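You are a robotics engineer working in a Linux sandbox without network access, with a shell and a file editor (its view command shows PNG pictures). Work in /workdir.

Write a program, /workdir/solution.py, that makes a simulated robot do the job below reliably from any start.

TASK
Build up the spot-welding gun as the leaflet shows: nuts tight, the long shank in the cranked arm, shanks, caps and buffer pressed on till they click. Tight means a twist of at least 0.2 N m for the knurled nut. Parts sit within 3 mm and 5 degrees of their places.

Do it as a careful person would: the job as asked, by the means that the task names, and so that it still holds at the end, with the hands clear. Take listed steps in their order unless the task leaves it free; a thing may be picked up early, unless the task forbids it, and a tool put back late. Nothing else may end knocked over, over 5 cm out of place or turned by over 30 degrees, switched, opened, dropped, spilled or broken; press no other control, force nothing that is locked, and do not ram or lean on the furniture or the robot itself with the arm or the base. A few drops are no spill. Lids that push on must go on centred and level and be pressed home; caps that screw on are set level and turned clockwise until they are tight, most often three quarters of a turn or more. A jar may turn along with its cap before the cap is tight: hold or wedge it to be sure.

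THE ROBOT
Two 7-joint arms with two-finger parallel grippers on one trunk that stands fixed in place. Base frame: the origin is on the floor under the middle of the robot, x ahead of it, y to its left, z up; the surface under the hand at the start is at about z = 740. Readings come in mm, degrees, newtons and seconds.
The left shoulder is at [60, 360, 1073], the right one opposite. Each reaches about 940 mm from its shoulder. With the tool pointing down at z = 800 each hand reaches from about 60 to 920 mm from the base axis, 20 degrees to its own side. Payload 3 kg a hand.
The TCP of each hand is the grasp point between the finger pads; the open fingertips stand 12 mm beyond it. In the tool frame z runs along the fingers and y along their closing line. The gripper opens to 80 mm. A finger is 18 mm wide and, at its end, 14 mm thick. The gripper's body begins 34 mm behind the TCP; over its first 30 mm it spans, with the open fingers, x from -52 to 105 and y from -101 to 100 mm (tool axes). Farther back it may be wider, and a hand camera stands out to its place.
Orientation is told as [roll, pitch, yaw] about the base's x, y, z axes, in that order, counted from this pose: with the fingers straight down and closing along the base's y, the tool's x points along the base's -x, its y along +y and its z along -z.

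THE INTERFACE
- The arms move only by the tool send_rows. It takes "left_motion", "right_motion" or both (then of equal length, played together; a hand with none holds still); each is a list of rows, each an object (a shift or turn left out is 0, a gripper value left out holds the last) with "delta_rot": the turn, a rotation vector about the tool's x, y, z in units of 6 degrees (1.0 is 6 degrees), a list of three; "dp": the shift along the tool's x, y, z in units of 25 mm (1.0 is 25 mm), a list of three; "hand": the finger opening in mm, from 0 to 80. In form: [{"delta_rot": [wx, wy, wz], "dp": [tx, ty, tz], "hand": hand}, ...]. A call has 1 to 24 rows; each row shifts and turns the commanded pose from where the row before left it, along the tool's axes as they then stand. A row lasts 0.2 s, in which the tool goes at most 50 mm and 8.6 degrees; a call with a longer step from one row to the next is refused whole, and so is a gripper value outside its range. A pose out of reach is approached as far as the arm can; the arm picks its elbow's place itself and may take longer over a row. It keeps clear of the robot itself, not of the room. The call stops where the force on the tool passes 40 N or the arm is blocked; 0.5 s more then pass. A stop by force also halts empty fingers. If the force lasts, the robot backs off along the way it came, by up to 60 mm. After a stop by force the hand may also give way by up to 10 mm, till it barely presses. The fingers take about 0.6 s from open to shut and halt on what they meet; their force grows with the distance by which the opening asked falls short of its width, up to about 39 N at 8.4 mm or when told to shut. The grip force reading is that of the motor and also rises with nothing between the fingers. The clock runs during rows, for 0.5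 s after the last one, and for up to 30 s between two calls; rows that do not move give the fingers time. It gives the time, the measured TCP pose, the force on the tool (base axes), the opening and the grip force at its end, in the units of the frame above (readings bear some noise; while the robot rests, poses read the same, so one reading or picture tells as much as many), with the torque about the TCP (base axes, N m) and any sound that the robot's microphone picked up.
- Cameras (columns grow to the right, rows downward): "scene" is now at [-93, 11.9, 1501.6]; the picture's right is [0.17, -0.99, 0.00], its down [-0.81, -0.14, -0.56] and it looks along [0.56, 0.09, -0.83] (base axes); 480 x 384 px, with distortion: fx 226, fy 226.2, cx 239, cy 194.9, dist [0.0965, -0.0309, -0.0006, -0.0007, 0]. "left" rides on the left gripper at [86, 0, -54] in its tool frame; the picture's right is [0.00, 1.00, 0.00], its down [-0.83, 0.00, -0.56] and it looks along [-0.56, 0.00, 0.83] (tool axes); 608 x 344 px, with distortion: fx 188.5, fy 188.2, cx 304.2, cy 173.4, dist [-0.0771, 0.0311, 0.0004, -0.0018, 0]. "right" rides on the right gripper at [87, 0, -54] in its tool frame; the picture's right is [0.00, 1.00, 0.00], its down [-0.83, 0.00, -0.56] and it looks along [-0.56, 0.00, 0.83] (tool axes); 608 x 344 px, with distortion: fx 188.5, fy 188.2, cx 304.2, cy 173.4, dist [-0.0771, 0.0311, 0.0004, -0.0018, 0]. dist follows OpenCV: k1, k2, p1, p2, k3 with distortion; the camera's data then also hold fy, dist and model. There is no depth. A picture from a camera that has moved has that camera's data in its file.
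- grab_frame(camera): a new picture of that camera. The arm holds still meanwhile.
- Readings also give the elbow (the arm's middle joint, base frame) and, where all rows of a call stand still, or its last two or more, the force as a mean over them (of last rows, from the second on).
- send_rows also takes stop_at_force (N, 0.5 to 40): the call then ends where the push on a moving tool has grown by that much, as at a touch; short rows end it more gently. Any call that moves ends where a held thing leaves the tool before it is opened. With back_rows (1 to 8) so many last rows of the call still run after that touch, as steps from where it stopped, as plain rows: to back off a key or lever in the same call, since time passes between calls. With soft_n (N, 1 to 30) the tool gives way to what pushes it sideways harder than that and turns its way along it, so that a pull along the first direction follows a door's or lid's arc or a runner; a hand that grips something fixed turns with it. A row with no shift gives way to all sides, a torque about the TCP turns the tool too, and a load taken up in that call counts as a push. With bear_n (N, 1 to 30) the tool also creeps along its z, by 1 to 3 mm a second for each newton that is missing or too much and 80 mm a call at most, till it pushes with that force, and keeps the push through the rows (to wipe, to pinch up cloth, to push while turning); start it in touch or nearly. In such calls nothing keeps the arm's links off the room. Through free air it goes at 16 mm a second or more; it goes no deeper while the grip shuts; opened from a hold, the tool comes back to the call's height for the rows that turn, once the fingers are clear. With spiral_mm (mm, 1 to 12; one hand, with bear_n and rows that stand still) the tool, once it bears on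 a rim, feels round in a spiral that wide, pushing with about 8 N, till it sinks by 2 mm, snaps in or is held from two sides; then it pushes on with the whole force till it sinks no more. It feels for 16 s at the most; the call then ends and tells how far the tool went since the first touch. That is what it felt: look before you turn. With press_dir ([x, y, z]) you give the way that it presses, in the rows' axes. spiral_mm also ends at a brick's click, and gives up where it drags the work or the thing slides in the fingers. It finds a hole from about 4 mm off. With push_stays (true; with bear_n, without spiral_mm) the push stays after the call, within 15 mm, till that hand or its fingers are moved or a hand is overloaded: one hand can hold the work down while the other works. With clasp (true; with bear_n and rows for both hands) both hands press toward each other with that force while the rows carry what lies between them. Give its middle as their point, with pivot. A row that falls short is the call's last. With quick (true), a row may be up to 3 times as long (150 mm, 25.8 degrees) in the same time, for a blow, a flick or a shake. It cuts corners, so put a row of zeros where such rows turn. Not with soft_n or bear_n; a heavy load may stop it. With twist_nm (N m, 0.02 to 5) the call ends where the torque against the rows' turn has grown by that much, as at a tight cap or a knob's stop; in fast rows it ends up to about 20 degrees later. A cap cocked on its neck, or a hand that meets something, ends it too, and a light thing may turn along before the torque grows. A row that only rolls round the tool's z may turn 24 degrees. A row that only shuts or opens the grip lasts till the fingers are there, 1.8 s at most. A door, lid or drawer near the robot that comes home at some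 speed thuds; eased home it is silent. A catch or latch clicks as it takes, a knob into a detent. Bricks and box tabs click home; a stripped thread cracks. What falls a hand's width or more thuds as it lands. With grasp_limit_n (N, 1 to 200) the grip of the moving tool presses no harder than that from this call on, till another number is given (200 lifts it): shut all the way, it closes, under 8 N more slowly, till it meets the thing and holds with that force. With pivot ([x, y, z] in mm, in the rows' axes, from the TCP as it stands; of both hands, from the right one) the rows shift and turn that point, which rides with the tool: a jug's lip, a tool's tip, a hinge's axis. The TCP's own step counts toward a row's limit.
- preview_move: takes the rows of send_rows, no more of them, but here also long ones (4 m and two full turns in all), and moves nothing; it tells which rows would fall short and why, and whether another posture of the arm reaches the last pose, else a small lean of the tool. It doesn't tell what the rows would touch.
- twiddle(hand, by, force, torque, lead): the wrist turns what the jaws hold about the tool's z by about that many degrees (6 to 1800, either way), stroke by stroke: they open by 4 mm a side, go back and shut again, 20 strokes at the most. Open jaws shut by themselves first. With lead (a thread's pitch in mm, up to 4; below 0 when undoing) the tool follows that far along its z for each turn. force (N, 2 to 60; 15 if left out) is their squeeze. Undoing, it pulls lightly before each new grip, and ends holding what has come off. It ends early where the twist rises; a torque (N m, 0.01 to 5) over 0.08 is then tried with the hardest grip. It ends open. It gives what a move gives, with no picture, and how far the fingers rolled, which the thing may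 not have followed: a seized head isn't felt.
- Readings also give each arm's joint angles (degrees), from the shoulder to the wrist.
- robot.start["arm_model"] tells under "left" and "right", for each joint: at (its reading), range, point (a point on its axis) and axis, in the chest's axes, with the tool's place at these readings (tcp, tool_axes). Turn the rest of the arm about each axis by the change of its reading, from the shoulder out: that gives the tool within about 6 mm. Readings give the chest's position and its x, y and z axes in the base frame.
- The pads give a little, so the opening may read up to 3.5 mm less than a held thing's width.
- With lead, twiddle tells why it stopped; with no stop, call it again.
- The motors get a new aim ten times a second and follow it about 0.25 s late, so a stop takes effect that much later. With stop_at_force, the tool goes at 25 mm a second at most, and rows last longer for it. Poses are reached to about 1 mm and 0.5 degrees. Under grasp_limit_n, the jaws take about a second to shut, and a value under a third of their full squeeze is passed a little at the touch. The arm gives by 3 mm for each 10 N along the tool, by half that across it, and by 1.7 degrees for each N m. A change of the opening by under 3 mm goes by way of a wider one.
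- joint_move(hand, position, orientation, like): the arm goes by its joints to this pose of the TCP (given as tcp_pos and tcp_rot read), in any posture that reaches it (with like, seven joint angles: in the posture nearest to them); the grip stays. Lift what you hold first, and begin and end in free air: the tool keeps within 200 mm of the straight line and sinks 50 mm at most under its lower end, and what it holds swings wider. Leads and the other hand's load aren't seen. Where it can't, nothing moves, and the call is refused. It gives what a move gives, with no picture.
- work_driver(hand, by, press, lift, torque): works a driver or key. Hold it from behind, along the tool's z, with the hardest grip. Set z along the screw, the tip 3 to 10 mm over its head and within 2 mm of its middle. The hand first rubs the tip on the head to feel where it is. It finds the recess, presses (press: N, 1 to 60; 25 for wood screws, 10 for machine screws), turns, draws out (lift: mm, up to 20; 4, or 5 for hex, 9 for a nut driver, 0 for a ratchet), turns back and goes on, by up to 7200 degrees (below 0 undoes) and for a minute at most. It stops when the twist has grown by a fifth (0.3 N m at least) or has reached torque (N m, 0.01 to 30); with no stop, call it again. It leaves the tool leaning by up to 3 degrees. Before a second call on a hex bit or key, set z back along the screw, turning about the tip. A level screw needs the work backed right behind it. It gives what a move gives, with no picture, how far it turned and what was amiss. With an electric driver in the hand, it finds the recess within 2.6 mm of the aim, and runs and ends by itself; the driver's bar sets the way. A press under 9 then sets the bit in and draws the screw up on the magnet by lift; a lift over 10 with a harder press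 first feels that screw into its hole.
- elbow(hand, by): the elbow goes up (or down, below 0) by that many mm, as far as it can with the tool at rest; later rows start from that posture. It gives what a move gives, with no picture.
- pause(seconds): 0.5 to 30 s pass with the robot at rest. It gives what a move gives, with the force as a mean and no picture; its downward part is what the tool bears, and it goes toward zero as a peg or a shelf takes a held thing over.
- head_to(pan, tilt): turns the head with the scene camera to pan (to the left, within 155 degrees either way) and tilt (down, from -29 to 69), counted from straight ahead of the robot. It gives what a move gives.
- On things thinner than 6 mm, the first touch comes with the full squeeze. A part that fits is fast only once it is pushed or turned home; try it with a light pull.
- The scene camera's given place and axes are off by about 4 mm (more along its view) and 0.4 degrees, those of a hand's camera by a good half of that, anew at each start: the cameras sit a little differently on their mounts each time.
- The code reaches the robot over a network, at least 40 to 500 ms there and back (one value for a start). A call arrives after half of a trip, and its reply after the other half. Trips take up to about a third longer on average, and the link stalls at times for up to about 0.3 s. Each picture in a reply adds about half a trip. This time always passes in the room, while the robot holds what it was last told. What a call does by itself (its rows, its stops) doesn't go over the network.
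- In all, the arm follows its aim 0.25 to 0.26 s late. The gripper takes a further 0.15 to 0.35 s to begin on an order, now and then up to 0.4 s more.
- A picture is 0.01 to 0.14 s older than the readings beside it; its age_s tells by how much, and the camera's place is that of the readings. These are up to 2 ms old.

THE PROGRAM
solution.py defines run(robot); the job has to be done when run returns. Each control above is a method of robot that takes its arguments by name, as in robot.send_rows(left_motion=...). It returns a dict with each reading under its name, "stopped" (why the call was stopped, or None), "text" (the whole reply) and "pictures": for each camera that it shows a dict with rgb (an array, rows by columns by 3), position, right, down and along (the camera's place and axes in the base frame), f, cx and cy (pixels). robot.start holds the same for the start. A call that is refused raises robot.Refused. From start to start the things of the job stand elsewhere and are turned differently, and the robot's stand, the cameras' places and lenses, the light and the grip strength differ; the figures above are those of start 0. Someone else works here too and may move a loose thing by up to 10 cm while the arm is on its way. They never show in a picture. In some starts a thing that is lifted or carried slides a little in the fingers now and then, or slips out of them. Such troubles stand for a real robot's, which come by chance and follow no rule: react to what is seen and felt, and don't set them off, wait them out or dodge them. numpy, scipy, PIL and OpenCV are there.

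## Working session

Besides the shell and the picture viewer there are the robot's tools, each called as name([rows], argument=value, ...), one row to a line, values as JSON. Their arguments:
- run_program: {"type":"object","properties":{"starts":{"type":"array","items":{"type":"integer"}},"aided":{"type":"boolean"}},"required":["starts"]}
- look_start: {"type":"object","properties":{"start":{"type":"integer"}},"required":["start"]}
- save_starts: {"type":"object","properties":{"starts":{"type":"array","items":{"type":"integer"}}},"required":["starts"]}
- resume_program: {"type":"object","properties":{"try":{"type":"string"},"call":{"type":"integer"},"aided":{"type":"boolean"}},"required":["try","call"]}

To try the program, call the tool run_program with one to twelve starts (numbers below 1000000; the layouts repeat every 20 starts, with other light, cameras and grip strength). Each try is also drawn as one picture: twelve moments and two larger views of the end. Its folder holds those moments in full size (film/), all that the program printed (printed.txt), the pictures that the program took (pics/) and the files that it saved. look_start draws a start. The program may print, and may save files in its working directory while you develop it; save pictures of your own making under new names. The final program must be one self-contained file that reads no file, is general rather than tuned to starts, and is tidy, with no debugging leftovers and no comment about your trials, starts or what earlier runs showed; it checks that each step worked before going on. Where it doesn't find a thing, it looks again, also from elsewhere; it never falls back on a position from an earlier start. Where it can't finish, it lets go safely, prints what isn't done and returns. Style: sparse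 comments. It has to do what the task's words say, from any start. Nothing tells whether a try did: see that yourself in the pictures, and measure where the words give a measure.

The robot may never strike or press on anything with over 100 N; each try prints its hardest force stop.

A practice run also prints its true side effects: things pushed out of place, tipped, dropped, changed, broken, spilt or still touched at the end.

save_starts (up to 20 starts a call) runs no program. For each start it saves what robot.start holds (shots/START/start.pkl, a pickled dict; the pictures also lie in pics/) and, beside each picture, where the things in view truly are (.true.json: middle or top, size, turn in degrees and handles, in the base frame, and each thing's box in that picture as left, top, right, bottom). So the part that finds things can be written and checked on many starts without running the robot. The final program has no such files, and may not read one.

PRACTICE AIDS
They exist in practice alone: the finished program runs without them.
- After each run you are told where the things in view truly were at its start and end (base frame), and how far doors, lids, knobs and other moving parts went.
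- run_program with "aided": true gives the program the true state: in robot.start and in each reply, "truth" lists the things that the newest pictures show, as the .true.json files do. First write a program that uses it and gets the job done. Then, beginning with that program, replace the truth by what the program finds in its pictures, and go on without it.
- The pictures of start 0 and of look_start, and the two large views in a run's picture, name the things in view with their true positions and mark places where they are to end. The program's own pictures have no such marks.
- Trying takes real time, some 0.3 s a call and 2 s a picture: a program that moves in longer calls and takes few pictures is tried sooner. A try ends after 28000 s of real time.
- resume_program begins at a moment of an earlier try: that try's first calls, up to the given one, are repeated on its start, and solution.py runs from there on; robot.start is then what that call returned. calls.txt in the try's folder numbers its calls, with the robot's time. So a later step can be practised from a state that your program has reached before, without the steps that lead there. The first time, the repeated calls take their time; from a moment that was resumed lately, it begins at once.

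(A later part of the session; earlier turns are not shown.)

View /workdir/v/m0.png

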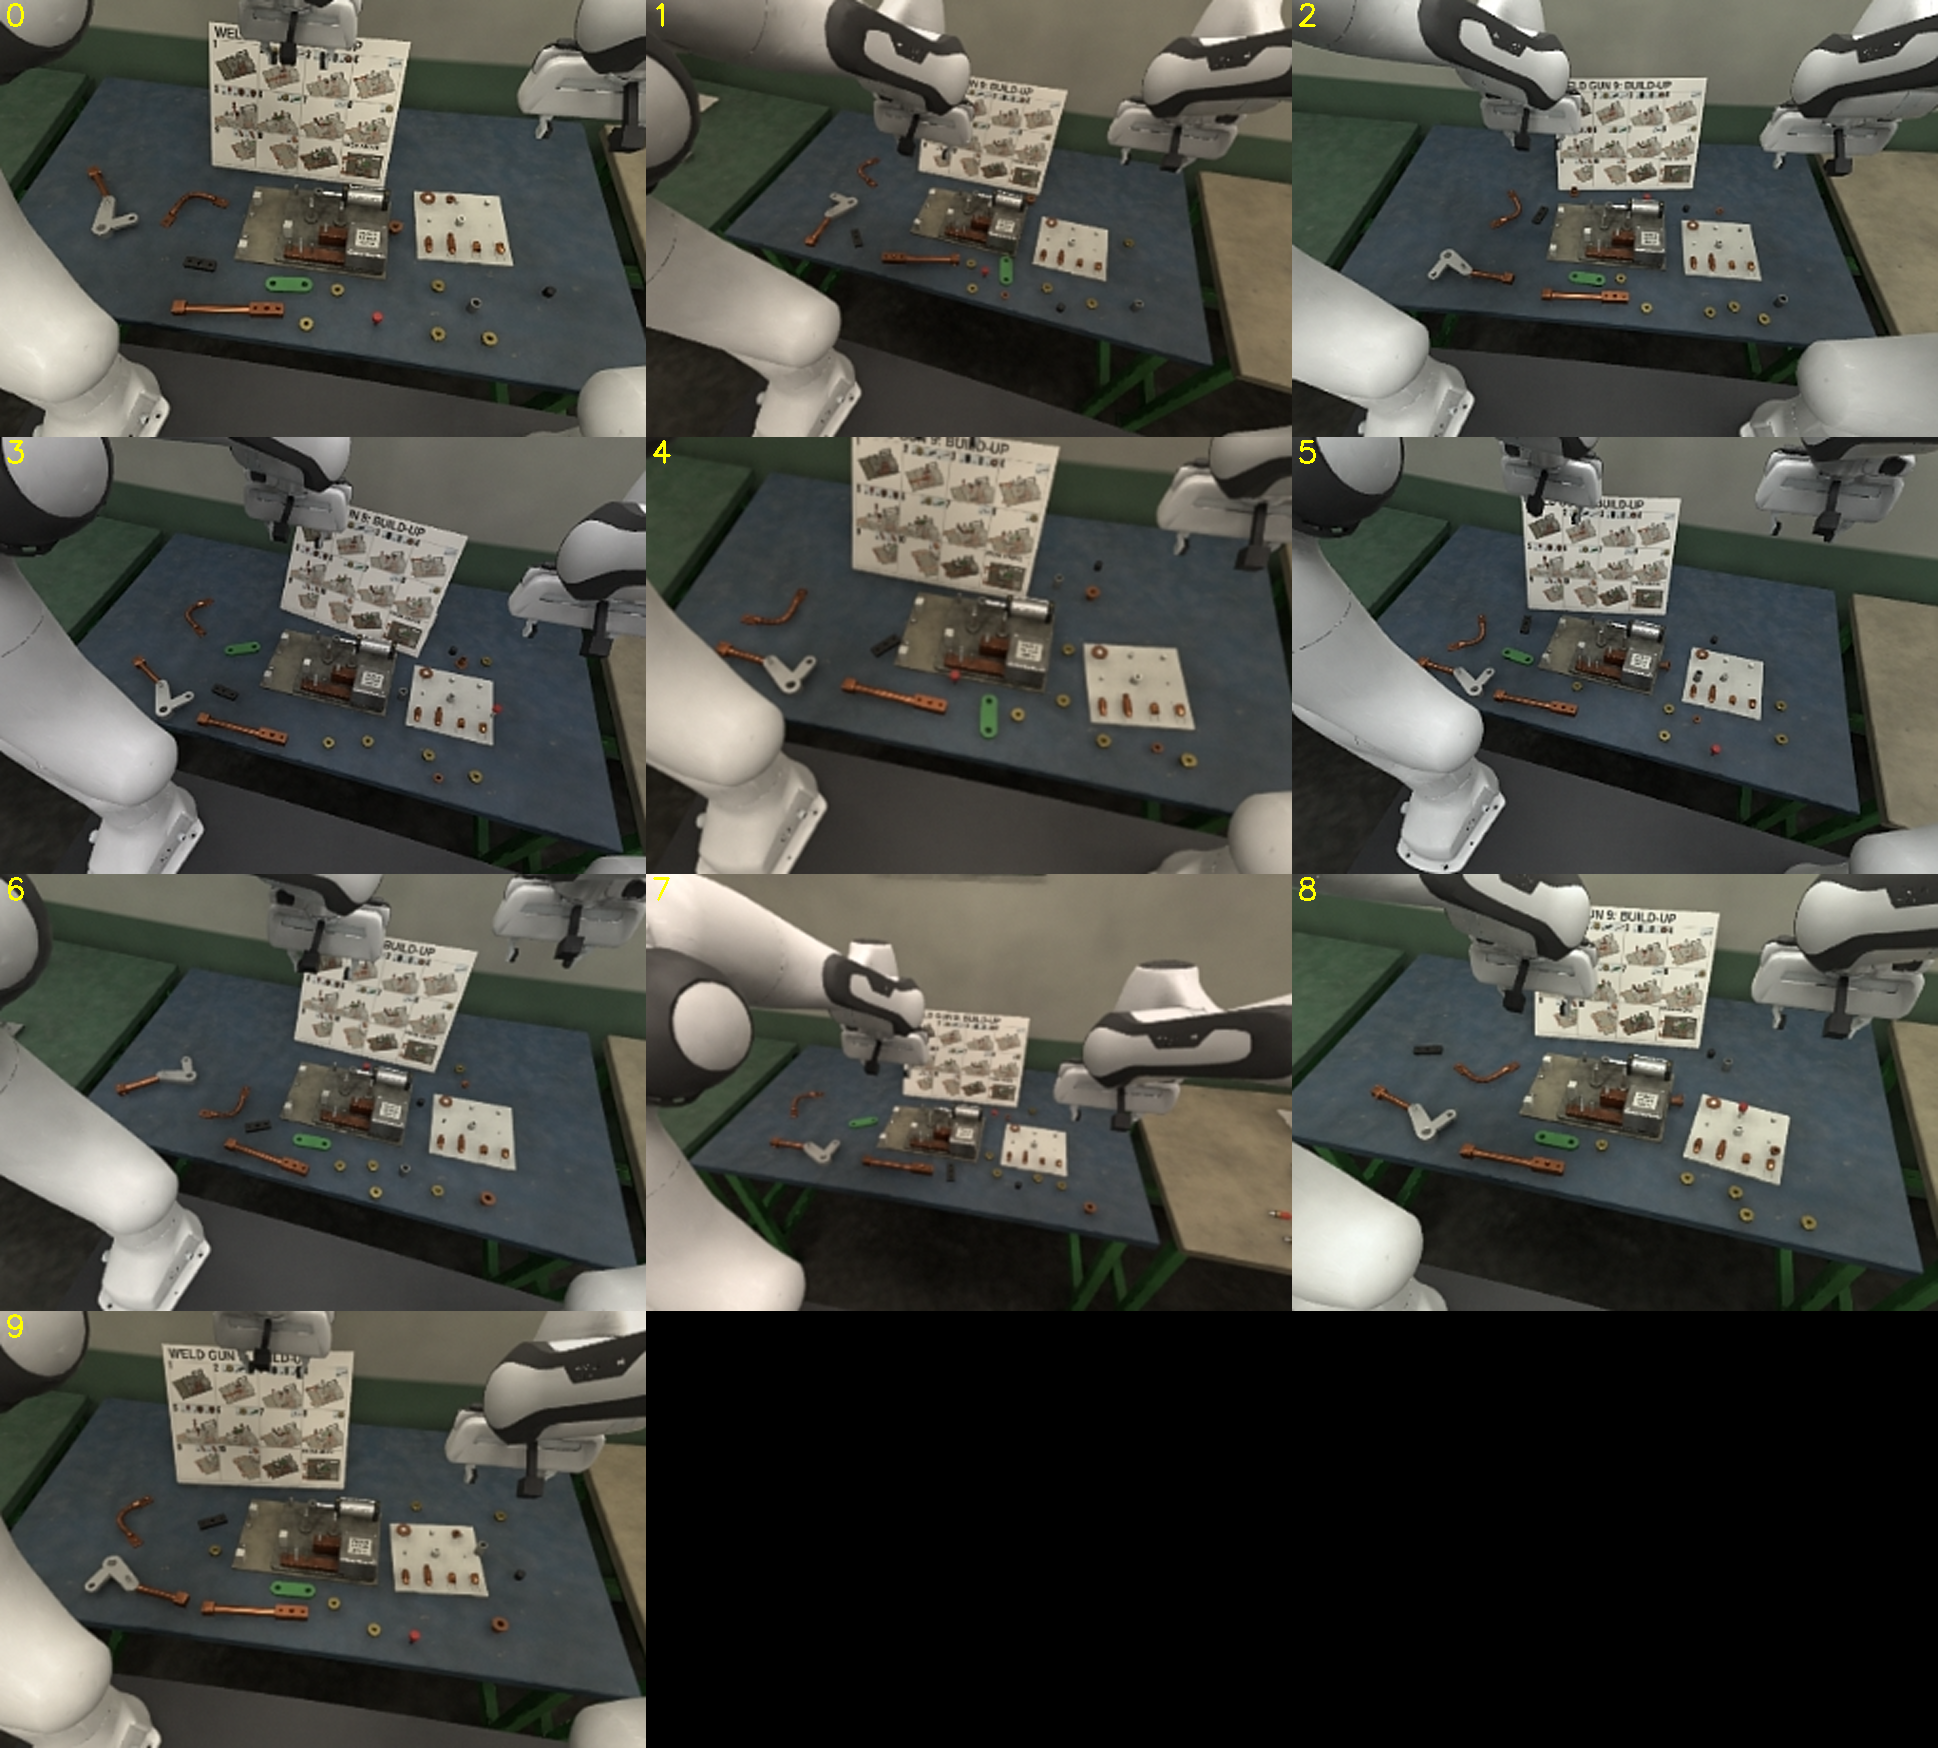

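look_start(start=5)

```text
clock: 0.0
left_tcp_pos: [597.3, 315.5, 1075.4]
left_tcp_rot: [0.0, 0.0, 0.0]
left_force: [-0.5, -0.4, 0.5]
left_moment: [0.0, -0.02, 0.03]
left_finger_gap: 79.7
left_gripper_force: 0.1
left_joint angles: [4.4, -1.5, 0.3, 119.7, 0.0, 61.8, 4.8]
left_elbow: [132.7, 352.7, 1388.4]
right_tcp_pos: [596.3, -170.6, 1119.2]
right_tcp_rot: [0.0, 0.0, 0.0]
right_force: [-0.1, -0.2, 0.3]
right_moment: [-0.02, 0.02, -0.03]
right_finger_gap: 79.9
right_gripper_force: 0.0
right_joint angles: [15.3, 1.8, 4.2, 109.1, -0.1, 69.1, 19.5]
right_elbow: [149.2, -330.3, 1389.2]
chest position: [0.0, -0.1, 1073.0]
chest axes: [[1.0, 0.0004, 0.0], [-0.0004, 1.0, 0.0], [0.0, 0.0, 1.0]]
head pan, tilt: [16.4, 55.7]
pictures: runs/002_start5/pics/000_scene.png, runs/002_start5/pics/000_right.png, runs/002_start5/pics/000_left.png
```

```bash
cd /workdir; python3 - <<'E'
import json,pickle,collections
names=collections.Counter()
for s in range(20):
    for c in ('scene','left','right'):
        t=json.load(open(f'/workdir/shots/{s}/pics/000_{c}.true.json'))
        for x in t['things']:
            names[(x['name'],tuple(x['size']),tuple(x.keys()))]+=1
for k,v in sorted(names.items()): print(k[:2],v,k[2][6:])
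for s in range(20):
    d=pickle.load(open(f'/workdir/shots/{s}/start.pkl','rb'))
    print(s,[(c,p['rgb'].shape[:2],p['f'],p['cx'],p['cy'],list(p['dist'][:2].round(3).tolist())) for c,p in d['pictures'].items()])
E
```

```text
('black clamp plate', (66.0, 24.0, 10.0)) 13 ()
('black clamp plate', (66.0, 24.0, 10.0)) 47 ('box',)
('braided copper shunt', (121.0, 109.0, 19.0)) 8 ()
('braided copper shunt', (121.0, 109.0, 19.0)) 52 ('box',)
('cranked moving arm', (208.0, 94.0, 40.0)) 26 ()
('cranked moving arm', (208.0, 94.0, 40.0)) 34 ('box',)
('green side plate', (96.0, 32.0, 10.0)) 11 ()
('green side plate', (96.0, 32.0, 10.0)) 49 ('box',)
('knurled nut', (26.0, 25.0, 15.0)) 103 ()
('knurled nut', (26.0, 25.0, 15.0)) 197 ('box',)
('large pivot bush', (30.0, 29.0, 24.0)) 9 ()
('large pivot bush', (30.0, 29.0, 24.0)) 51 ('box',)
('link pin', (18.0, 18.0, 38.0)) 20 ()
('link pin', (18.0, 18.0, 38.0)) 40 ('box',)
('rubber buffer', (18.0, 18.0, 19.0)) 17 ()
('rubber buffer', (18.0, 18.0, 19.0)) 43 ('box',)
('short electrode shank', (16.0, 16.0, 37.0)) 3 ('box',)
('small link bush', (20.0, 19.0, 14.0)) 23 ()
('small link bush', (20.0, 19.0, 14.0)) 34 ('box',)
('spacer sleeve', (20.0, 20.0, 30.0)) 14 ()
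('spacer sleeve', (20.0, 20.0, 30.0)) 46 ('box',)
('straight copper arm', (214.0, 24.0, 20.0)) 24 ()
('straight copper arm', (214.0, 24.0, 20.0)) 36 ('box',)
('thrust washer', (34.0, 32.0, 5.0)) 1 ()
('thrust washer', (34.0, 32.0, 5.0)) 59 ('box',)
0 [('scene', (384, 480), 226.0, 239.0, 194.9, [0.096, -0.031]), ('right', (344, 608), 188.5, 304.2, 173.4, [-0.077, 0.031]), ('left', (344, 608), 188.5, 304.2, 173.4, [-0.077, 0.031])]
1 [('scene', (384, 480), 179.8, 239.0, 194.9, [0.096, -0.031]), ('right', (344, 608), 188.5, 304.2, 173.4, [-0.077, 0.031]), ('left', (344, 608), 188.5, 304.2, 173.4, [-0.077, 0.031])]
2 [('scene', (384, 480), 179.9, 239.0, 194.9, [0.096, -0.031]), ('right', (344, 608), 188.5, 304.2, 173.4, [-0.077, 0.031]), ('left', (344, 608), 188.5, 304.2, 173.4, [-0.077, 0.031])]
3 [('scene', (384, 480), 197.4, 239.0, 194.9, [0.096, -0.031]), ('right', (344, 608), 188.5, 304.2, 173.4, [-0.077, 0.031]), ('left', (344, 608), 188.5, 304.2, 173.4, [-0.077, 0.031])]
4 [('scene', (384, 480), 227.8, 239.0, 194.9, [0.096, -0.031]), ('right', (344, 608), 188.5, 304.2, 173.4, [-0.077, 0.031]), ('left', (344, 608), 188.5, 304.2, 173.4, [-0.077, 0.031])]
5 [('scene', (384, 480), 184.2, 239.0, 194.9, [0.096, -0.031]), ('right', (344, 608), 188.5, 304.2, 173.4, [-0.077, 0.031]), ('left', (344, 608), 188.5, 304.2, 173.4, [-0.077, 0.031])]
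6 [('scene', (384, 480), 191.2, 239.0, 194.9, [0.096, -0.031]), ('right', (344, 608), 188.5, 304.2, 173.4, [-0.077, 0.031]), ('left', (344, 608), 188.5, 304.2, 173.4, [-0.077, 0.031])]
7 [('scene', (384, 480), 181.4, 239.0, 194.9, [0.096, -0.031]), ('right', (344, 608), 188.5, 304.2, 173.4, [-0.077, 0.031]), ('left', (344, 608), 188.5, 304.2, 173.4, [-0.077, 0.031])]
8 [('scene', (384, 480), 241.4, 239.0, 194.9, [0.096, -0.031]), ('right', (344, 608), 188.5, 304.2, 173.4, [-0.077, 0.031]), ('left', (344, 608), 188.5, 304.2, 173.4, [-0.077, 0.031])]
9 [('scene', (384, 480), 222.8, 239.0, 194.9, [0.096, -0.031]), ('right', (344, 608), 188.5, 304.2, 173.4, [-0.077, 0.031]), ('left', (344, 608), 188.5, 304.2, 173.4, [-0.077, 0.031])]
10 [('scene', (384, 480), 197.4, 239.0, 194.9, [0.096, -0.031]), ('right', (344, 608), 188.5, 304.2, 173.4, [-0.077, 0.031]), ('left', (344, 608), 188.5, 304.2, 173.4, [-0.077, 0.031])]
11 [('scene', (384, 480), 224.4, 239.0, 194.9, [0.096, -0.031]), ('right', (344, 608), 188.5, 304.2, 173.4, [-0.077, 0.031]), ('left', (344, 608), 188.5, 304.2, 173.4, [-0.077, 0.031])]
12 [('scene', (384, 480), 195.0, 239.0, 194.9, [0.096, -0.031]), ('right', (344, 608), 188.5, 304.2, 173.4, [-0.077, 0.031]), ('left', (344, 608), 188.5, 304.2, 173.4, [-0.077, 0.031])]
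13 [('scene', (384, 480), 203.0, 239.0, 194.9, [0.096, -0.031]), ('right', (344, 608), 188.5, 304.2, 173.4, [-0.077, 0.031]), ('left', (344, 608), 188.5, 304.2, 173.4, [-0.077, 0.031])]
14 [('scene', (384, 480), 240.9, 239.0, 194.9, [0.096, -0.031]), ('right', (344, 608), 188.5, 304.2, 173.4, [-0.077, 0.031]), ('left', (344, 608), 188.5, 304.2, 173.4, [-0.077, 0.031])]
15 [('scene', (384, 480), 241.6, 239.0, 194.9, [0.096, -0.031]), ('right', (344, 608), 188.5, 304.2, 173.4, [-0.077, 0.031]), ('left', (344, 608), 188.5, 304.2, 173.4, [-0.077, 0.031])]
16 [('scene', (384, 480), 185.1, 239.0, 194.9, [0.096, -0.031]), ('right', (344, 608), 188.5, 304.2, 173.4, [-0.077, 0.031]), ('left', (344, 608), 188.5, 304.2, 173.4, [-0.077, 0.031])]
17 [('scene', (384, 480), 240.1, 239.0, 194.9, [0.096, -0.031]), ('right', (344, 608), 188.5, 304.2, 173.4, [-0.077, 0.031]), ('left', (344, 608), 188.5, 304.2, 173.4, [-0.077, 0.031])]
18 [('scene', (384, 480), 209.3, 239.0, 194.9, [0.096, -0.031]), ('right', (344, 608), 188.5, 304.2, 173.4, [-0.077, 0.031]), ('left', (344, 608), 188.5, 304.2, 173.4, [-0.077, 0.031])]
19 [('scene', (384, 480), 209.6, 239.0, 194.9, [0.096, -0.031]), ('right', (344, 608), 188.5, 304.2, 173.4, [-0.077, 0.031]), ('left', (344, 608), 188.5, 304.2, 173.4, [-0.077, 0.031])]
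```

View /workdir/runs/002_start5/pics/000_right.png

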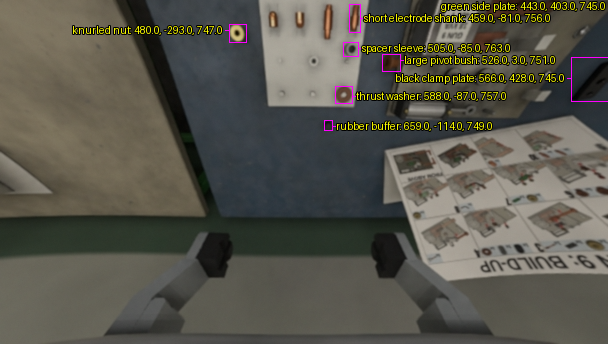

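```bash
cd /workdir; ls -R runs pics; cat shots/5/pics/000_scene.true.json | head -c 3500
```

```text
pics:

runs:
002_start5

runs/002_start5:
pics

runs/002_start5/pics:
000_left.json
000_left.png
000_right.json
000_right.png
000_scene.json
000_scene.png
{"time_s": 0.0, "things": [{"name": "straight copper arm", "centre": [312.0, 297.0, 750.0], "size": [214.0, 24.0, 20.0], "yaw": -87.0, "tilt": 0, "foot_top_z": [740.0, 760.0], "box": [186, 193, 230, 207]}, {"name": "black clamp plate", "centre": [566.0, 428.0, 745.0], "size": [66.0, 24.0, 10.0], "yaw": -170.0, "tilt": 0, "foot_top_z": [740.0, 750.0], "box": [200, 154, 206, 164]}, {"name": "thrust washer", "centre": [588.0, -87.0, 757.0], "size": [34.0, 32.0, 5.0], "yaw": -90.0, "tilt": 0, "foot_top_z": [755.0, 760.0], "box": [292, 171, 300, 177]}, {"name": "cranked moving arm", "centre": [334.0, 539.0, 760.0], "size": [208.0, 94.0, 40.0], "yaw": -93.0, "tilt": 0, "foot_top_z": [740.0, 780.0], "box": [145, 176, 186, 198]}, {"name": "large pivot bush", "centre": [526.0, 3.0, 751.0], "size": [30.0, 29.0, 24.0], "yaw": -180.0, "tilt": 73, "foot_top_z": [734.0, 769.0], "box": [273, 177, 279, 183]}, {"name": "spacer sleeve", "centre": [505.0, -85.0, 763.0], "size": [20.0, 20.0, 30.0], "yaw": 13.0, "tilt": 0, "foot_top_z": [748.0, 778.0], "box": [291, 182, 296, 189]}, {"name": "green side plate", "centre": [443.0, 403.0, 745.0], "size": [96.0, 32.0, 10.0], "yaw": 83.0, "tilt": 0, "foot_top_z": [740.0, 750.0], "box": [190, 171, 207, 181]}, {"name": "link pin", "centre": [303.0, -147.0, 759.0], "size": [18.0, 18.0, 38.0], "yaw": 124.0, "tilt": 0, "foot_top_z": [740.0, 778.0], "box": [300, 222, 305, 228]}, {"name": "braided copper shunt", "centre": [489.0, 579.0, 747.0], "size": [121.0, 109.0, 19.0], "yaw": 30.0, "tilt": 0, "foot_top_z":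 [737.0, 757.0], "box": [162, 153, 182, 173]}, {"name": "knurled nut", "centre": [391.0, 212.0, 747.0], "size": [26.0, 25.0, 15.0], "yaw": 131.0, "tilt": 0, "foot_top_z": [740.0, 755.0], "box": [227, 189, 233, 194]}, {"name": "knurled nut", "centre": [480.0, -293.0, 747.0], "size": [26.0, 25.0, 15.0], "yaw": 108.0, "tilt": 0, "foot_top_z": [740.0, 755.0], "box": [334, 199, 340, 204]}, {"name": "knurled nut", "centre": [313.0, -33.0, 747.0], "size": [26.0, 25.0, 15.0], "yaw": 12.0, "tilt": 0, "foot_top_z": [740.0, 755.0], "box": [273, 214, 279, 220]}, {"name": "knurled nut", "centre": [391.0, -30.0, 747.0], "size": [26.0, 25.0, 15.0], "yaw": 65.0, "tilt": 0, "foot_top_z": [740.0, 755.0], "box": [275, 200, 281, 206]}, {"name": "knurled nut", "centre": [384.0, -294.0, 747.0], "size": [26.0, 25.0, 15.0], "yaw": -146.0, "tilt": 0, "foot_top_z": [740.0, 755.0], "box": [334, 216, 341, 222]}, {"name": "rubber buffer", "centre": [659.0, -114.0, 749.0], "size": [18.0, 18.0, 19.0], "yaw": 148.0, "tilt": 0, "foot_top_z": [740.0, 759.0]}, {"name": "short electrode shank", "centre": [459.0, -81.0, 756.0], "size": [16.0, 16.0, 37.0], "yaw": 90.0, "tilt": 90, "foot_top_z": [747.0, 765.0], "box": [289, 190, 293, 197]}]}
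```

```bash
cd /workdir; cat > tl.py <<'E'
import json,cv2,numpy as np,glob,pickle
def load(path):
    p=json.load(open(path.replace('.png','.json')))
    for k in ('position','right','down','along','dist'): p[k]=np.array(p[k],float)
    p['rgb']=cv2.imread(path)[:,:,::-1].copy()
    return p
def Rc(p):
    R=np.array([p['right'],p['down'],p['along']]); u,_,v=np.linalg.svd(R); return u@v
def K(p): return np.array([[p['f'],0,p['cx']],[0,p['fy'],p['cy']],[0,0,1.]])
def ray(p,uv):
    uv=np.array(uv,float).reshape(-1,1,2)
    n=cv2.undistortPointsIter(uv,K(p),p['dist'],None,None,(3,50,1e-9)).reshape(-1,2)
    d=np.c_[n,np.ones(len(n))]@Rc(p)
    return d/np.linalg.norm(d,axis=1)[:,None]
def onz(p,uv,z):
    d=ray(p,uv); return p['position']+d*((z-p['position'][2])/d[:,2])[:,None]
def proj(p,X):
    X=np.asarray(X,float); c=(X-p['position'])@Rc(p).T
    x=c[...,0]/c[...,2]; y=c[...,1]/c[...,2]; k1,k2,p1,p2,k3=p['dist']
    r2=x*x+y*y; g=1+r2*(k1+r2*(k2+r2*k3))
    return np.stack([p['f']*(x*g+2*p1*x*y+p2*(r2+2*x*x))+p['cx'],p['fy']*(y*g+p1*(r2+2*y*y)+2*p2*x*y)+p['cy']],-1)
def tri(obs):
    A=np.zeros((3,3));b=np.zeros(3)
    for p,uv in obs:
        d=ray(p,uv)[0];M=np.eye(3)-np.outer(d,d);A+=M;b+=M@p['position']
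    X=np.linalg.solve(A,b)
    return X,[float(np.linalg.norm(proj(p,X)-uv)) for p,uv in obs]
def plane_view(p,o,ex,ey,w,h,s):
    "o: point at top-left, ex right, ey down, size in mm, s px/mm"
    u,v=np.meshgrid(np.arange(int(w*s))/s,np.arange(int(h*s))/s)
    X=np.array(o)+u[...,None]*np.array(ex)+v[...,None]*np.array(ey)
    m=proj(p,X).astype(np.float32)
    m[((X-p['position'])@p['along'])<5]=-10
    return cv2.remap(p['rgb'],m[...,0],m[...,1],cv2.INTER_CUBIC)
def save(name,rgb): cv2.imwrite(name,np.ascontiguousarray(rgb[:,:,::-1]))
E
python3 - <<'E'
from tl import *
np.set_printoptions(precision=1,suppress=True)
S,L,R=[load(f'shots/0/pics/000_{c}.png') for c in ('scene','left','right')]
print(onz(L,[(193,102),(421,103)],740))
print(tri([(L,(487,297)),(S,(100+360/4,50+86/4))]))
print(tri([(L,(127,297)),(S,(100+784/4,50+128/4))]))
print('base',onz(S,[(100+458/4,50+433/4),(100+415/4,50+585/4),(100+731/4,50+625/4)],745))
print('tray',onz(R,[(230+215/4,396/4),(230+592/4,373/4),(230+550/4,687/4),(230+249/4,700/4)],748))
E
```

```text
[[628.3 -67.8 740. ]
 [628.9 355.9 740. ]]
(array([804.3, 366.1, 999.1]), [4.143058414987342, 1.2157688656237065])
(array([ 781.6,  -62. , 1008.3]), [5.977990875465066, 1.633504399515003])
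base [[594.8 240.3 745. ]
 [385.2 236.2 745. ]
 [390.8 -79.9 745. ]]
tray [[ 447.6 -333.3  748. ]
 [ 434.9 -148.   748. ]
 [ 620.3 -135.2  748. ]
 [ 630.2 -322.7  748. ]]
```

```bash
cd /workdir; cat > xlib.py <<'E'
import numpy as np, cv2, pickle, time
from scipy.spatial.transform import Rotation as Rot
np.set_printoptions(precision=1,suppress=True,linewidth=160)
R0=np.diag([-1.,1,-1])
def rpy(r,p,y): return Rot.from_euler('xyz',[r,p,y],degrees=True).as_matrix()@R0
def to_rpy(R): return Rot.from_matrix(R@R0.T).as_euler('xyz',degrees=True)
class X:
    def __init__(s,robot):
        s.r=robot; s.last=dict(robot.start); s.n=0
    def upd(s,o):
        s.last.update(o); return o
    def pose(s,h): return np.array(s.last[h+'_tcp_pos'],float),rpy(*s.last[h+'_tcp_rot'])
    def rows(s,p0,Ra,p1,Rb,gap=None,step=40,ang=8):
        rv=Rot.from_matrix(Ra.T@Rb).as_rotvec()
        n=max(1,int(np.ceil(max(np.linalg.norm(p1-p0)/step,np.degrees(np.linalg.norm(rv))/ang))))
        out=[]
        for i in range(n):
            Ri=Ra@Rot.from_rotvec(rv*i/n).as_matrix()
            row={'dp':(Ri.T@(p1-p0)/n/25).tolist(),'delta_rot':(np.degrees(rv)/n/6).tolist()}
            if gap is not None: row['hand']=float(gap)
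            out.append(row)
        return out
    def send(s,h,rows,**kw):
        for i in range(0,len(rows),24):
            o=s.upd(s.r.send_rows(**{h+'_motion':rows[i:i+24]},**kw))
            if o['stopped']: print('  stopped:',o['stopped']); break
        return o
    def move(s,h,p,R=None,gap=None,step=40,ang=8,**kw):
        p0,Ra=s.pose(h); p=np.array(p,float)
        if R is None: R=Ra
        o=s.send(h,s.rows(p0,Ra,p,R,gap,step,ang),**kw)
        p1,Rb=s.pose(h)
        print('move',h,p,'err',p1-p,'ang',np.round(np.degrees(Rot.from_matrix(Rb@R.T).as_rotvec()),2).tolist(),'F',o[h+'_force'],'t',o['clock'],list(o['pictures']))
        return o
    def cam_to(s,h,c,R,**kw):
        return s.move(h,np.array(c)-R@np.array([86,0,-54.]),R,**kw)
    def pic(s,h):
        o=s.upd(s.r.grab_frame(camera=h)); return o['pictures'][h]
E
cat > x1.py <<'E'
def run(robot):
    x=X(robot)
    n=np.array([-0.85,0,0.524]); up=np.array([0.524,0,0.85]); o0=np.array([628.,144,740])
    R=rpy(0,-41,0)
    o=x.move('left',[560,144,1060],rpy(0,0,0)); print(o['text']); print(o.keys())
    first=True
    for v,ys in ((228,(150,50,-50,-150)),(140,(-150,-50,50,150)),(62,(150,50,-50,-150))):
        for y in ys:
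            c=o0+up*v+n*112+[0,y,0]
            x.cam_to('left',c,R)
            p=x.pic('left')
            if first: print(x.last['text']); first=False
    x.move('left',[480,0,1000],rpy(0,0,0))
    for y in (-10,80,170,240):
        for xx in (420,500,560):
            x.cam_to('left',[xx-40,y,930],rpy(0,20,0))
            x.pic('left')
    x.move('left',[450,300,1000],rpy(0,0,0))
    for y in (-180,-290):
        for xx in (450,560):
            x.cam_to('right',[xx-20,y,880],rpy(0,20,0))
            x.pic('right')
    x.move('right',[450,-300,1000],rpy(0,0,0))
E
cat xlib.py x1.py > solution.py
```

```text
(no output)
```

run_program(starts=[0], aided=true)

```text
start 0: the program ran to its end; ended at 52 s after 60 calls; force stops 0; side effects: none; picture: runs/003_start0/film.png
truly, at the start (base frame, mm): straight copper arm middle [257.0, 215.0, 750.0], turned -83.0 degrees; black clamp plate middle [352.0, 302.0, 745.0], turned -92.0 degrees; thrust washer middle [599.0, -163.0, 757.0], turned -87.0 degrees; cranked moving arm middle [482.0, 562.0, 760.0], turned -139.0 degrees; large pivot bush middle [502.0, -93.0, 752.0], turned -97.0 degrees; spacer sleeve middle [337.0, -248.0, 755.0], turned -38.0 degrees; green side plate middle [331.0, 111.0, 745.0], turned -83.0 degrees; small link bush middle [601.0, -211.0, 755.0], turned 175.0 degrees; link pin middle [274.0, -68.0, 759.0], turned 153.0 degrees; braided copper shunt middle [485.0, 353.0, 747.0], turned 166.0 degrees; knurled nut middle [248.0, 62.0, 747.0], turned 168.0 degrees; knurled nut middle [275.0, -273.0, 747.0], turned 76.0 degrees; knurled nut middle [268.0, -182.0, 747.0], turned 166.0 degrees; knurled nut middle [373.0, -184.0, 747.0], turned 78.0 degrees; knurled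 nut middle [331.0, 12.0, 747.0], turned 138.0 degrees; rubber buffer middle [395.0, -393.0, 749.0], turned 71.0 degrees
truly, at the end (base frame, mm): straight copper arm middle [257.0, 215.0, 750.0], turned -83.0 degrees; black clamp plate middle [352.0, 302.0, 745.0], turned -92.0 degrees; thrust washer middle [599.0, -163.0, 757.0], turned -87.0 degrees; cranked moving arm middle [482.0, 562.0, 760.0], turned -139.0 degrees; large pivot bush middle [502.0, -93.0, 752.0], turned -97.0 degrees; spacer sleeve middle [337.0, -248.0, 755.0], turned -38.0 degrees; green side plate middle [331.0, 111.0, 745.0], turned -83.0 degrees; small link bush middle [601.0, -211.0, 755.0], turned 175.0 degrees; link pin middle [274.0, -68.0, 759.0], turned 153.0 degrees; braided copper shunt middle [485.0, 353.0, 747.0], turned 166.0 degrees; knurled nut middle [248.0, 62.0, 747.0], turned 168.0 degrees; knurled nut middle [275.0, -273.0, 747.0], turned 76.0 degrees; knurled nut middle [268.0, -182.0, 747.0], turned 166.0 degrees; knurled nut middle [373.0, -184.0, 747.0], turned 78.0 degrees; knurled nut middle [331.0, 12.0, 747.0], turned 138.0 degrees; rubber buffer middle [395.0, -393.0, 749.0], turned 71.0 degrees
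.3] t 13.6 []
move left [706.5 294.  933.4] err [0.6 0.1 0.8] ang [-0.0, -0.1, -0.1] F [0.2, -0.8, -0.3] t 15.0 []
move left [665.6 294.  867.1] err [-0.6  2.3 -1.8] ang [0.23, 0.3, 0.4] F [-0.6, 0.2, -0.3] t 16.3 []
move left [665.6 194.  867.1] err [-0.7  0.2 -0.1] ang [0.3, -0.0, 0.06] F [0.1, -0.1, 0.3] t 17.9 []
move left [665.6  94.  867.1] err [ 1.5 -1.2  3.5] ang [-0.23, -0.1, 0.1] F [0.3, 0.1, 0.8] t 19.3 []
move left [665.6  -6.  867.1] err [-0.6 -0.6  0.1] ang [-0.08, 0.0, -0.17] F [0.6, 0.3, -0.2] t 20.8 []
move left [ 480.    0. 1000.] err [ 0.9 -0.3 -1.1] ang [0.2, -0.1, -0.3] F [0.6, 0.5, -0.4] t 22.8 []
move left [442.3 -10.  849.8] err [0.4 2.1 1.7] ang [-0.09, -0.0, 0.23] F [0.9, 0.5, -0.3] t 24.3 []
move left [522.3 -10.  849.8] err [-0.6  1.2 -0.5] ang [-0.19, 0.4, 0.07] F [0.0, 0.3, 0.7] t 25.6 []
move left [582.3 -10.  849.8] err [-0.6 -1.5 -0.4] ang [-0.09, -0.2, -0.07] F [0.0, 0.0, 0.2] t 26.8 []
move left [442.3  80.  849.8] err [-1.2 -0.1 -0.7] ang [-0.09, -0.0, 0.13] F [0.5, -0.6, 0.4] t 28.6 []
move left [522.3  80.  849.8] err [ 1.3 -0.5 -0.1] ang [0.28, -0.1, -0.0] F [-0.1, -0.6, -0.5] t 30.0 []
move left [582.3  80.  849.8] err [ 0.1 -0.9 -0.2] ang [-0.19, 0.0, -0.13] F [-0.5, -0.1, 0.2] t 31.3 []
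move left [442.3 170.  849.8] err [-1.5 -0.7  1.5] ang [0.09, -0.2, -0.03] F [-0.1, 0.7, -0.9] t 33.1 []
move left [522.3 170.  849.8] err [ 1.6  0.6 -1.1] ang [0.19, 0.3, -0.17] F [-0.7, 0.3, 0.7] t 34.5 []
move left [582.3 170.  849.8] err [ 0.7  1.4 -1.9] ang [0.19, 0.3, -0.17] F [-0.8, -0.9, 0.6] t 35.7 []
move left [442.3 240.  849.8] err [-1.  -2.9  0.6] ang [-0.28, -0.5, 0.4] F [0.5, -0.1, -0.5] t 37.3 []
move left [522.3 240.  849.8] err [ 1.3 -0.3  0.7] ang [-0.09, 0.2, -0.27] F [0.6, 0.3, 0.6] t 38.9 []
move left [582.3 240.  849.8] err [ 0.4  0.2 -0.4] ang [-0.09, 0.2, 0.23] F [-0.3, 1.1, 0.4] t 40.0 []
move left [ 450.  300. 1000.] err [-5.6  1.6 -2.1] ang [0.1, -0.3, 0.1] F [-0.1, -0.4, -0.1] t 42.4 []
move right [ 492.3 -180.   799.8] err [ 2.1 -0.9 -0.2] ang [-0.0, 0.1, 0.1] F [-0.1, 0.8, 0.8] t 44.7 []
move right [ 602.3 -180.   799.8] err [-2.5  1.   0.4] ang [0.09, 0.1, 0.07] F [0.6, -1.0, -0.1] t 46.2 []
move right [ 492.3 -290.   799.8] err [ 0.2 -1.6 -0.8] ang [0.28, -0.2, -0.0] F [-0.8, 0.3, -0.3] t 47.8 []
move right [ 602.3 -290.   799.8] err [ 1.3 -0.7 -1. ] ang [-0.38, 0.0, 0.04] F [1.2, 0.4, -0.3] t 49.2 []
move right [ 450. -300. 1000.] err [1.5 3.  0.1] ang [-0.2, 0.1, -0.2] F [-0.2, 0.4, 0.4] t 52.2 []
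```

```bash
cd /workdir; ls runs/003_start0 runs/003_start0/pics | head -90 | tr '\n' ' '; head -60 runs/003_start0/printed.txt | cut -c1-260; head -5 runs/003_start0/calls.txt | cut -c1-400
```

```text
runs/003_start0: calls.txt film film.png pics printed.txt solution.py  runs/003_start0/pics: 000_left.json 000_left.png 000_right.json 000_right.png 000_scene.json 000_scene.png 003_left.json 003_left.png 006_left.json 006_left.png 008_left.json 008_left.png 010_left.json 010_left.png 013_left.json 013_left.png 015_left.json 015_left.png 017_left.json 017_left.png 019_left.json 019_left.png 022_left.json 022_left.png 024_left.json 024_left.png 026_left.json 026_left.png 028_left.json 028_left.png 032_left.json 032_left.png 034_left.json 034_left.png 036_left.json 036_left.png 039_left.json 039_left.png 041_left.json 041_left.png 043_left.json 043_left.png 045_left.json 045_left.png 048_left.json 048_left.png 050_left.json 050_left.png 052_left.json 052_left.png 054_left.json 054_left.png 057_left.json 057_left.png 060_right.json 060_right.png 063_right.json 063_right.png 065_right.json 065_right.png 067_right.json 067_right.png move left [ 560.  144. 1060.] err [0.8 0.6 0.5] ang [0.0, 0.0, 0.0] F [0.1, 0.5, -0.3] t 1.8 []
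clock: 1.8
left_tcp_pos: [560.8, 144.6, 1060.5]
left_tcp_rot: [0.0, 0.0, 0.0]
left_force: [0.1, 0.5, -0.3]
left_moment: [0.0, 0.0, -0.07]
left_finger_gap: 80.0
left_gripper_force: 0.1
left_joint angles: [17.3, 0.2, 6.0, 119.9, 0.0, 59.9, 23.3]
left_elbow: [135.4, 330.8, 1389.5]
right_tcp_pos: [449.7, -293.6, 1080.2]
right_tcp_rot: [0.0, 0.0, 0.0]
right_force: [0.7, -0.2, -0.5]
right_moment: [-0.03, 0.03, 0.0]
right_finger_gap: 80.1
right_gripper_force: 0.0
right_joint angles: [4.7, -27.3, 4.6, 144.8, 2.4, 62.5, 7.6]
right_elbow: [-12.3, -359.0, 1390.0]
left joints allow a turn about the tool's z of: [230.0, -90.0]
chest position: [-0.2, 0.0, 1072.9]
chest axes: [[1.0, 0.0, 0.0], [0.0, 1.0, 0.0], [0.0, 0.0, 1.0]]
head pan, tilt: [9.5, 55.7]
dict_keys(['stopped', 'text', 'clock', 'left_tcp_pos', 'left_tcp_rot', 'left_force', 'left_moment', 'left_finger_gap', 'left_gripper_force', 'left_joint angles', 'left_elbow', 'right_tcp_pos', 'right_tcp_rot', 'right_force', 'right_moment', 'right_finger_gap',
move left [ 752.6  294.  1008.2] err [-0.3 -2.1 -2.2] ang [-0.0, -0.0, -0.1] F [0.5, -0.3, 0.7] t 3.8 []
taken
move left [ 752.6  194.  1008.2] err [ 0.2  0.8 -2. ] ang [0.08, -0.1, -0.03] F [-0.4, 0.4, 0.4] t 5.3 []
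move left [ 752.6   94.  1008.2] err [1.2 1.7 1.7] ang [0.0, -0.0, 0.1] F [0.3, -0.4, -0.3] t 7.5 []
move left [ 752.6   -6.  1008.2] err [-0.2 -0.2  2.9] ang [0.08, 0.0, 0.27] F [-0.6, 0.2, 0.8] t 8.9 []
move left [706.5  -6.  933.4] err [-1.3 -0.8 -0.5] ang [-0.08, -0.0, 0.03] F [-0.5, -0.3, -0.2] t 10.4 []
move left [706.5  94.  933.4] err [-0.7 -1.  -2.5] ang [-0.15, -0.0, -0.13] F [-0.3, 0.0, -0.6] t 12.2 []
move left [706.5 194.  933.4] err [ 0.1 -0.4  2. ] ang [-0.15, -0.1, -0.23] F [0.0, -0.5, 0.3] t 13.6 []
move left [706.5 294.  933.4] err [0.6 0.1 0.8] ang [-0.0, -0.1, -0.1] F [0.2, -0.8, -0.3] t 15.0 []
move left [665.6 294.  867.1] err [-0.6  2.3 -1.8] ang [0.23, 0.3, 0.4] F [-0.6, 0.2, -0.3] t 16.3 []
move left [665.6 194.  867.1] err [-0.7  0.2 -0.1] ang [0.3, -0.0, 0.06] F [0.1, -0.1, 0.3] t 17.9 []
move left [665.6  94.  867.1] err [ 1.5 -1.2  3.5] ang [-0.23, -0.1, 0.1] F [0.3, 0.1, 0.8] t 19.3 []
move left [665.6  -6.  867.1] err [-0.6 -0.6  0.1] ang [-0.08, 0.0, -0.17] F [0.6, 0.3, -0.2] t 20.8 []
move left [ 480.    0. 1000.] err [ 0.9 -0.3 -1.1] ang [0.2, -0.1, -0.3] F [0.6, 0.5, -0.4] t 22.8 []
move left [442.3 -10.  849.8] err [0.4 2.1 1.7] ang [-0.09, -0.0, 0.23] F [0.9, 0.5, -0.3] t 24.3 []
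move left [522.3 -10.  849.8] err [-0.6  1.2 -0.5] ang [-0.19, 0.4, 0.07] F [0.0, 0.3, 0.7] t 25.6 []
move left [582.3 -10.  849.8] err [-0.6 -1.5 -0.4] ang [-0.09, -0.2, -0.07] F [0.0, 0.0, 0.2] t 26.8 []
move left [442.3  80.  849.8] err [-1.2 -0.1 -0.7] ang [-0.09, -0.0, 0.13] F [0.5, -0.6, 0.4] t 28.6 []
move left [522.3  80.  849.8] err [ 1.3 -0.5 -0.1] ang [0.28, -0.1, -0.0] F [-0.1, -0.6, -0.5] t 30.0 []
move left [582.3  80.  849.8] err [ 0.1 -0.9 -0.2] ang [-0.19, 0.0, -0.13] F [-0.5, -0.1, 0.2] t 31.3 []
move left [442.3 170.  849.8] err [-1.5 -0.7  1.5] ang [0.09, -0.2, -0.03] F [-0.1, 0.7, -0.9] t 33.1 []
move left [522.3 170.  849.8] err [ 1.6  0.6 -1.1] ang [0.19, 0.3, -0.17] F [-0.7, 0.3, 0.7] t 34.5 []
move left [582.3 170.  849.8] err [ 0.7  1.4 -1.9] ang [0.19, 0.3, -0.17] F [-0.8, -0.9, 0.6] t 35.7 []
move left [442.3 240.  849.8] err [-1.  -2.9  0.6] ang [-0.28, -0.5, 0.4] F [0.5, -0.1, -0.5] t 37.3 []
move left [522.3 240.  849.8] err [ 1.3 -0.3  0.7] ang [-0.09, 0.2, -0.27] F [0.6, 0.3, 0.6] t 38.9 []
move left [582.3 240.  849.8] err [ 0.4  0.2 -0.4] ang [-0.09, 0.2, 0.23] F [-0.3, 1.1, 0.4] t 40.0 []
move left [ 450.  300. 1000.] err [-5.6  1.6 -2.1] ang [0.1, -0.3, 0.1] F [-0.1, -0.4, -0.1] t 42.4 []
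move right [ 492.3 -180.   799.8] err [ 2.1 -0.9 -0.2] ang [-0.0, 0.1, 0.1] F [-0.1, 0.8, 0.8] t 44.7 []
move right [ 602.3 -180.   799.8] err [-2.5  1.   0.4] ang [0.09, 0.1, 0.07] F [0.6, -1.0, -0.1] t 46.2 []
move right [ 492.3 -290.   799.8] err [ 0.2 -1.6 -0.8] ang [0.28, -0.2, -0.0] F [-0.8, 0.3, -0.3] t 47.8 []
move right [ 602.3 -290.   799.8] err [ 1.3 -0.7 -1. ] ang [-0.38, 0.0, 0.04] F [1.2, 0.4, -0.3] t 49.2 []
move right [ 450. -300. 1000.] err [1.5 3.  0.1] ang [-0.2, 0.1, -0.2] F [-0.2, 0.4, 0.4] t 52.2 []
1 1.8 s send_rows
2 3.8 s send_rows
3 3.9 s grab_frame
4 5.3 s send_rows
5 5.4 s grab_frame
```

```bash
cd /workdir; python3 - <<'E'
from tl import *
fs=sorted(glob.glob('runs/003_start0/pics/0*_left.png'))[1:13]
up=np.array([0.524,0,0.85]); o0=np.array([628.,144,740])
cells=[(v,y) for v,ys in ((228,(150,50,-50,-150)),(140,(-150,-50,50,150)),(62,(150,50,-50,-150))) for y in ys]
T={}
for f,(v,y) in zip(fs,cells):
    p=load(f)
    T[v,y]=plane_view(p,o0+up*(v+52)+[0,y*1.04+60,0],[0,-1,0],-up,120,110,6)
for i,v in enumerate((228,140,62)):
    save(f'v/leaf{i}.png',np.vstack([np.hstack([T[v,150],T[v,50]]),np.hstack([T[v,-50],T[v,-150]])]))
E
```

```text
(no output)
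```

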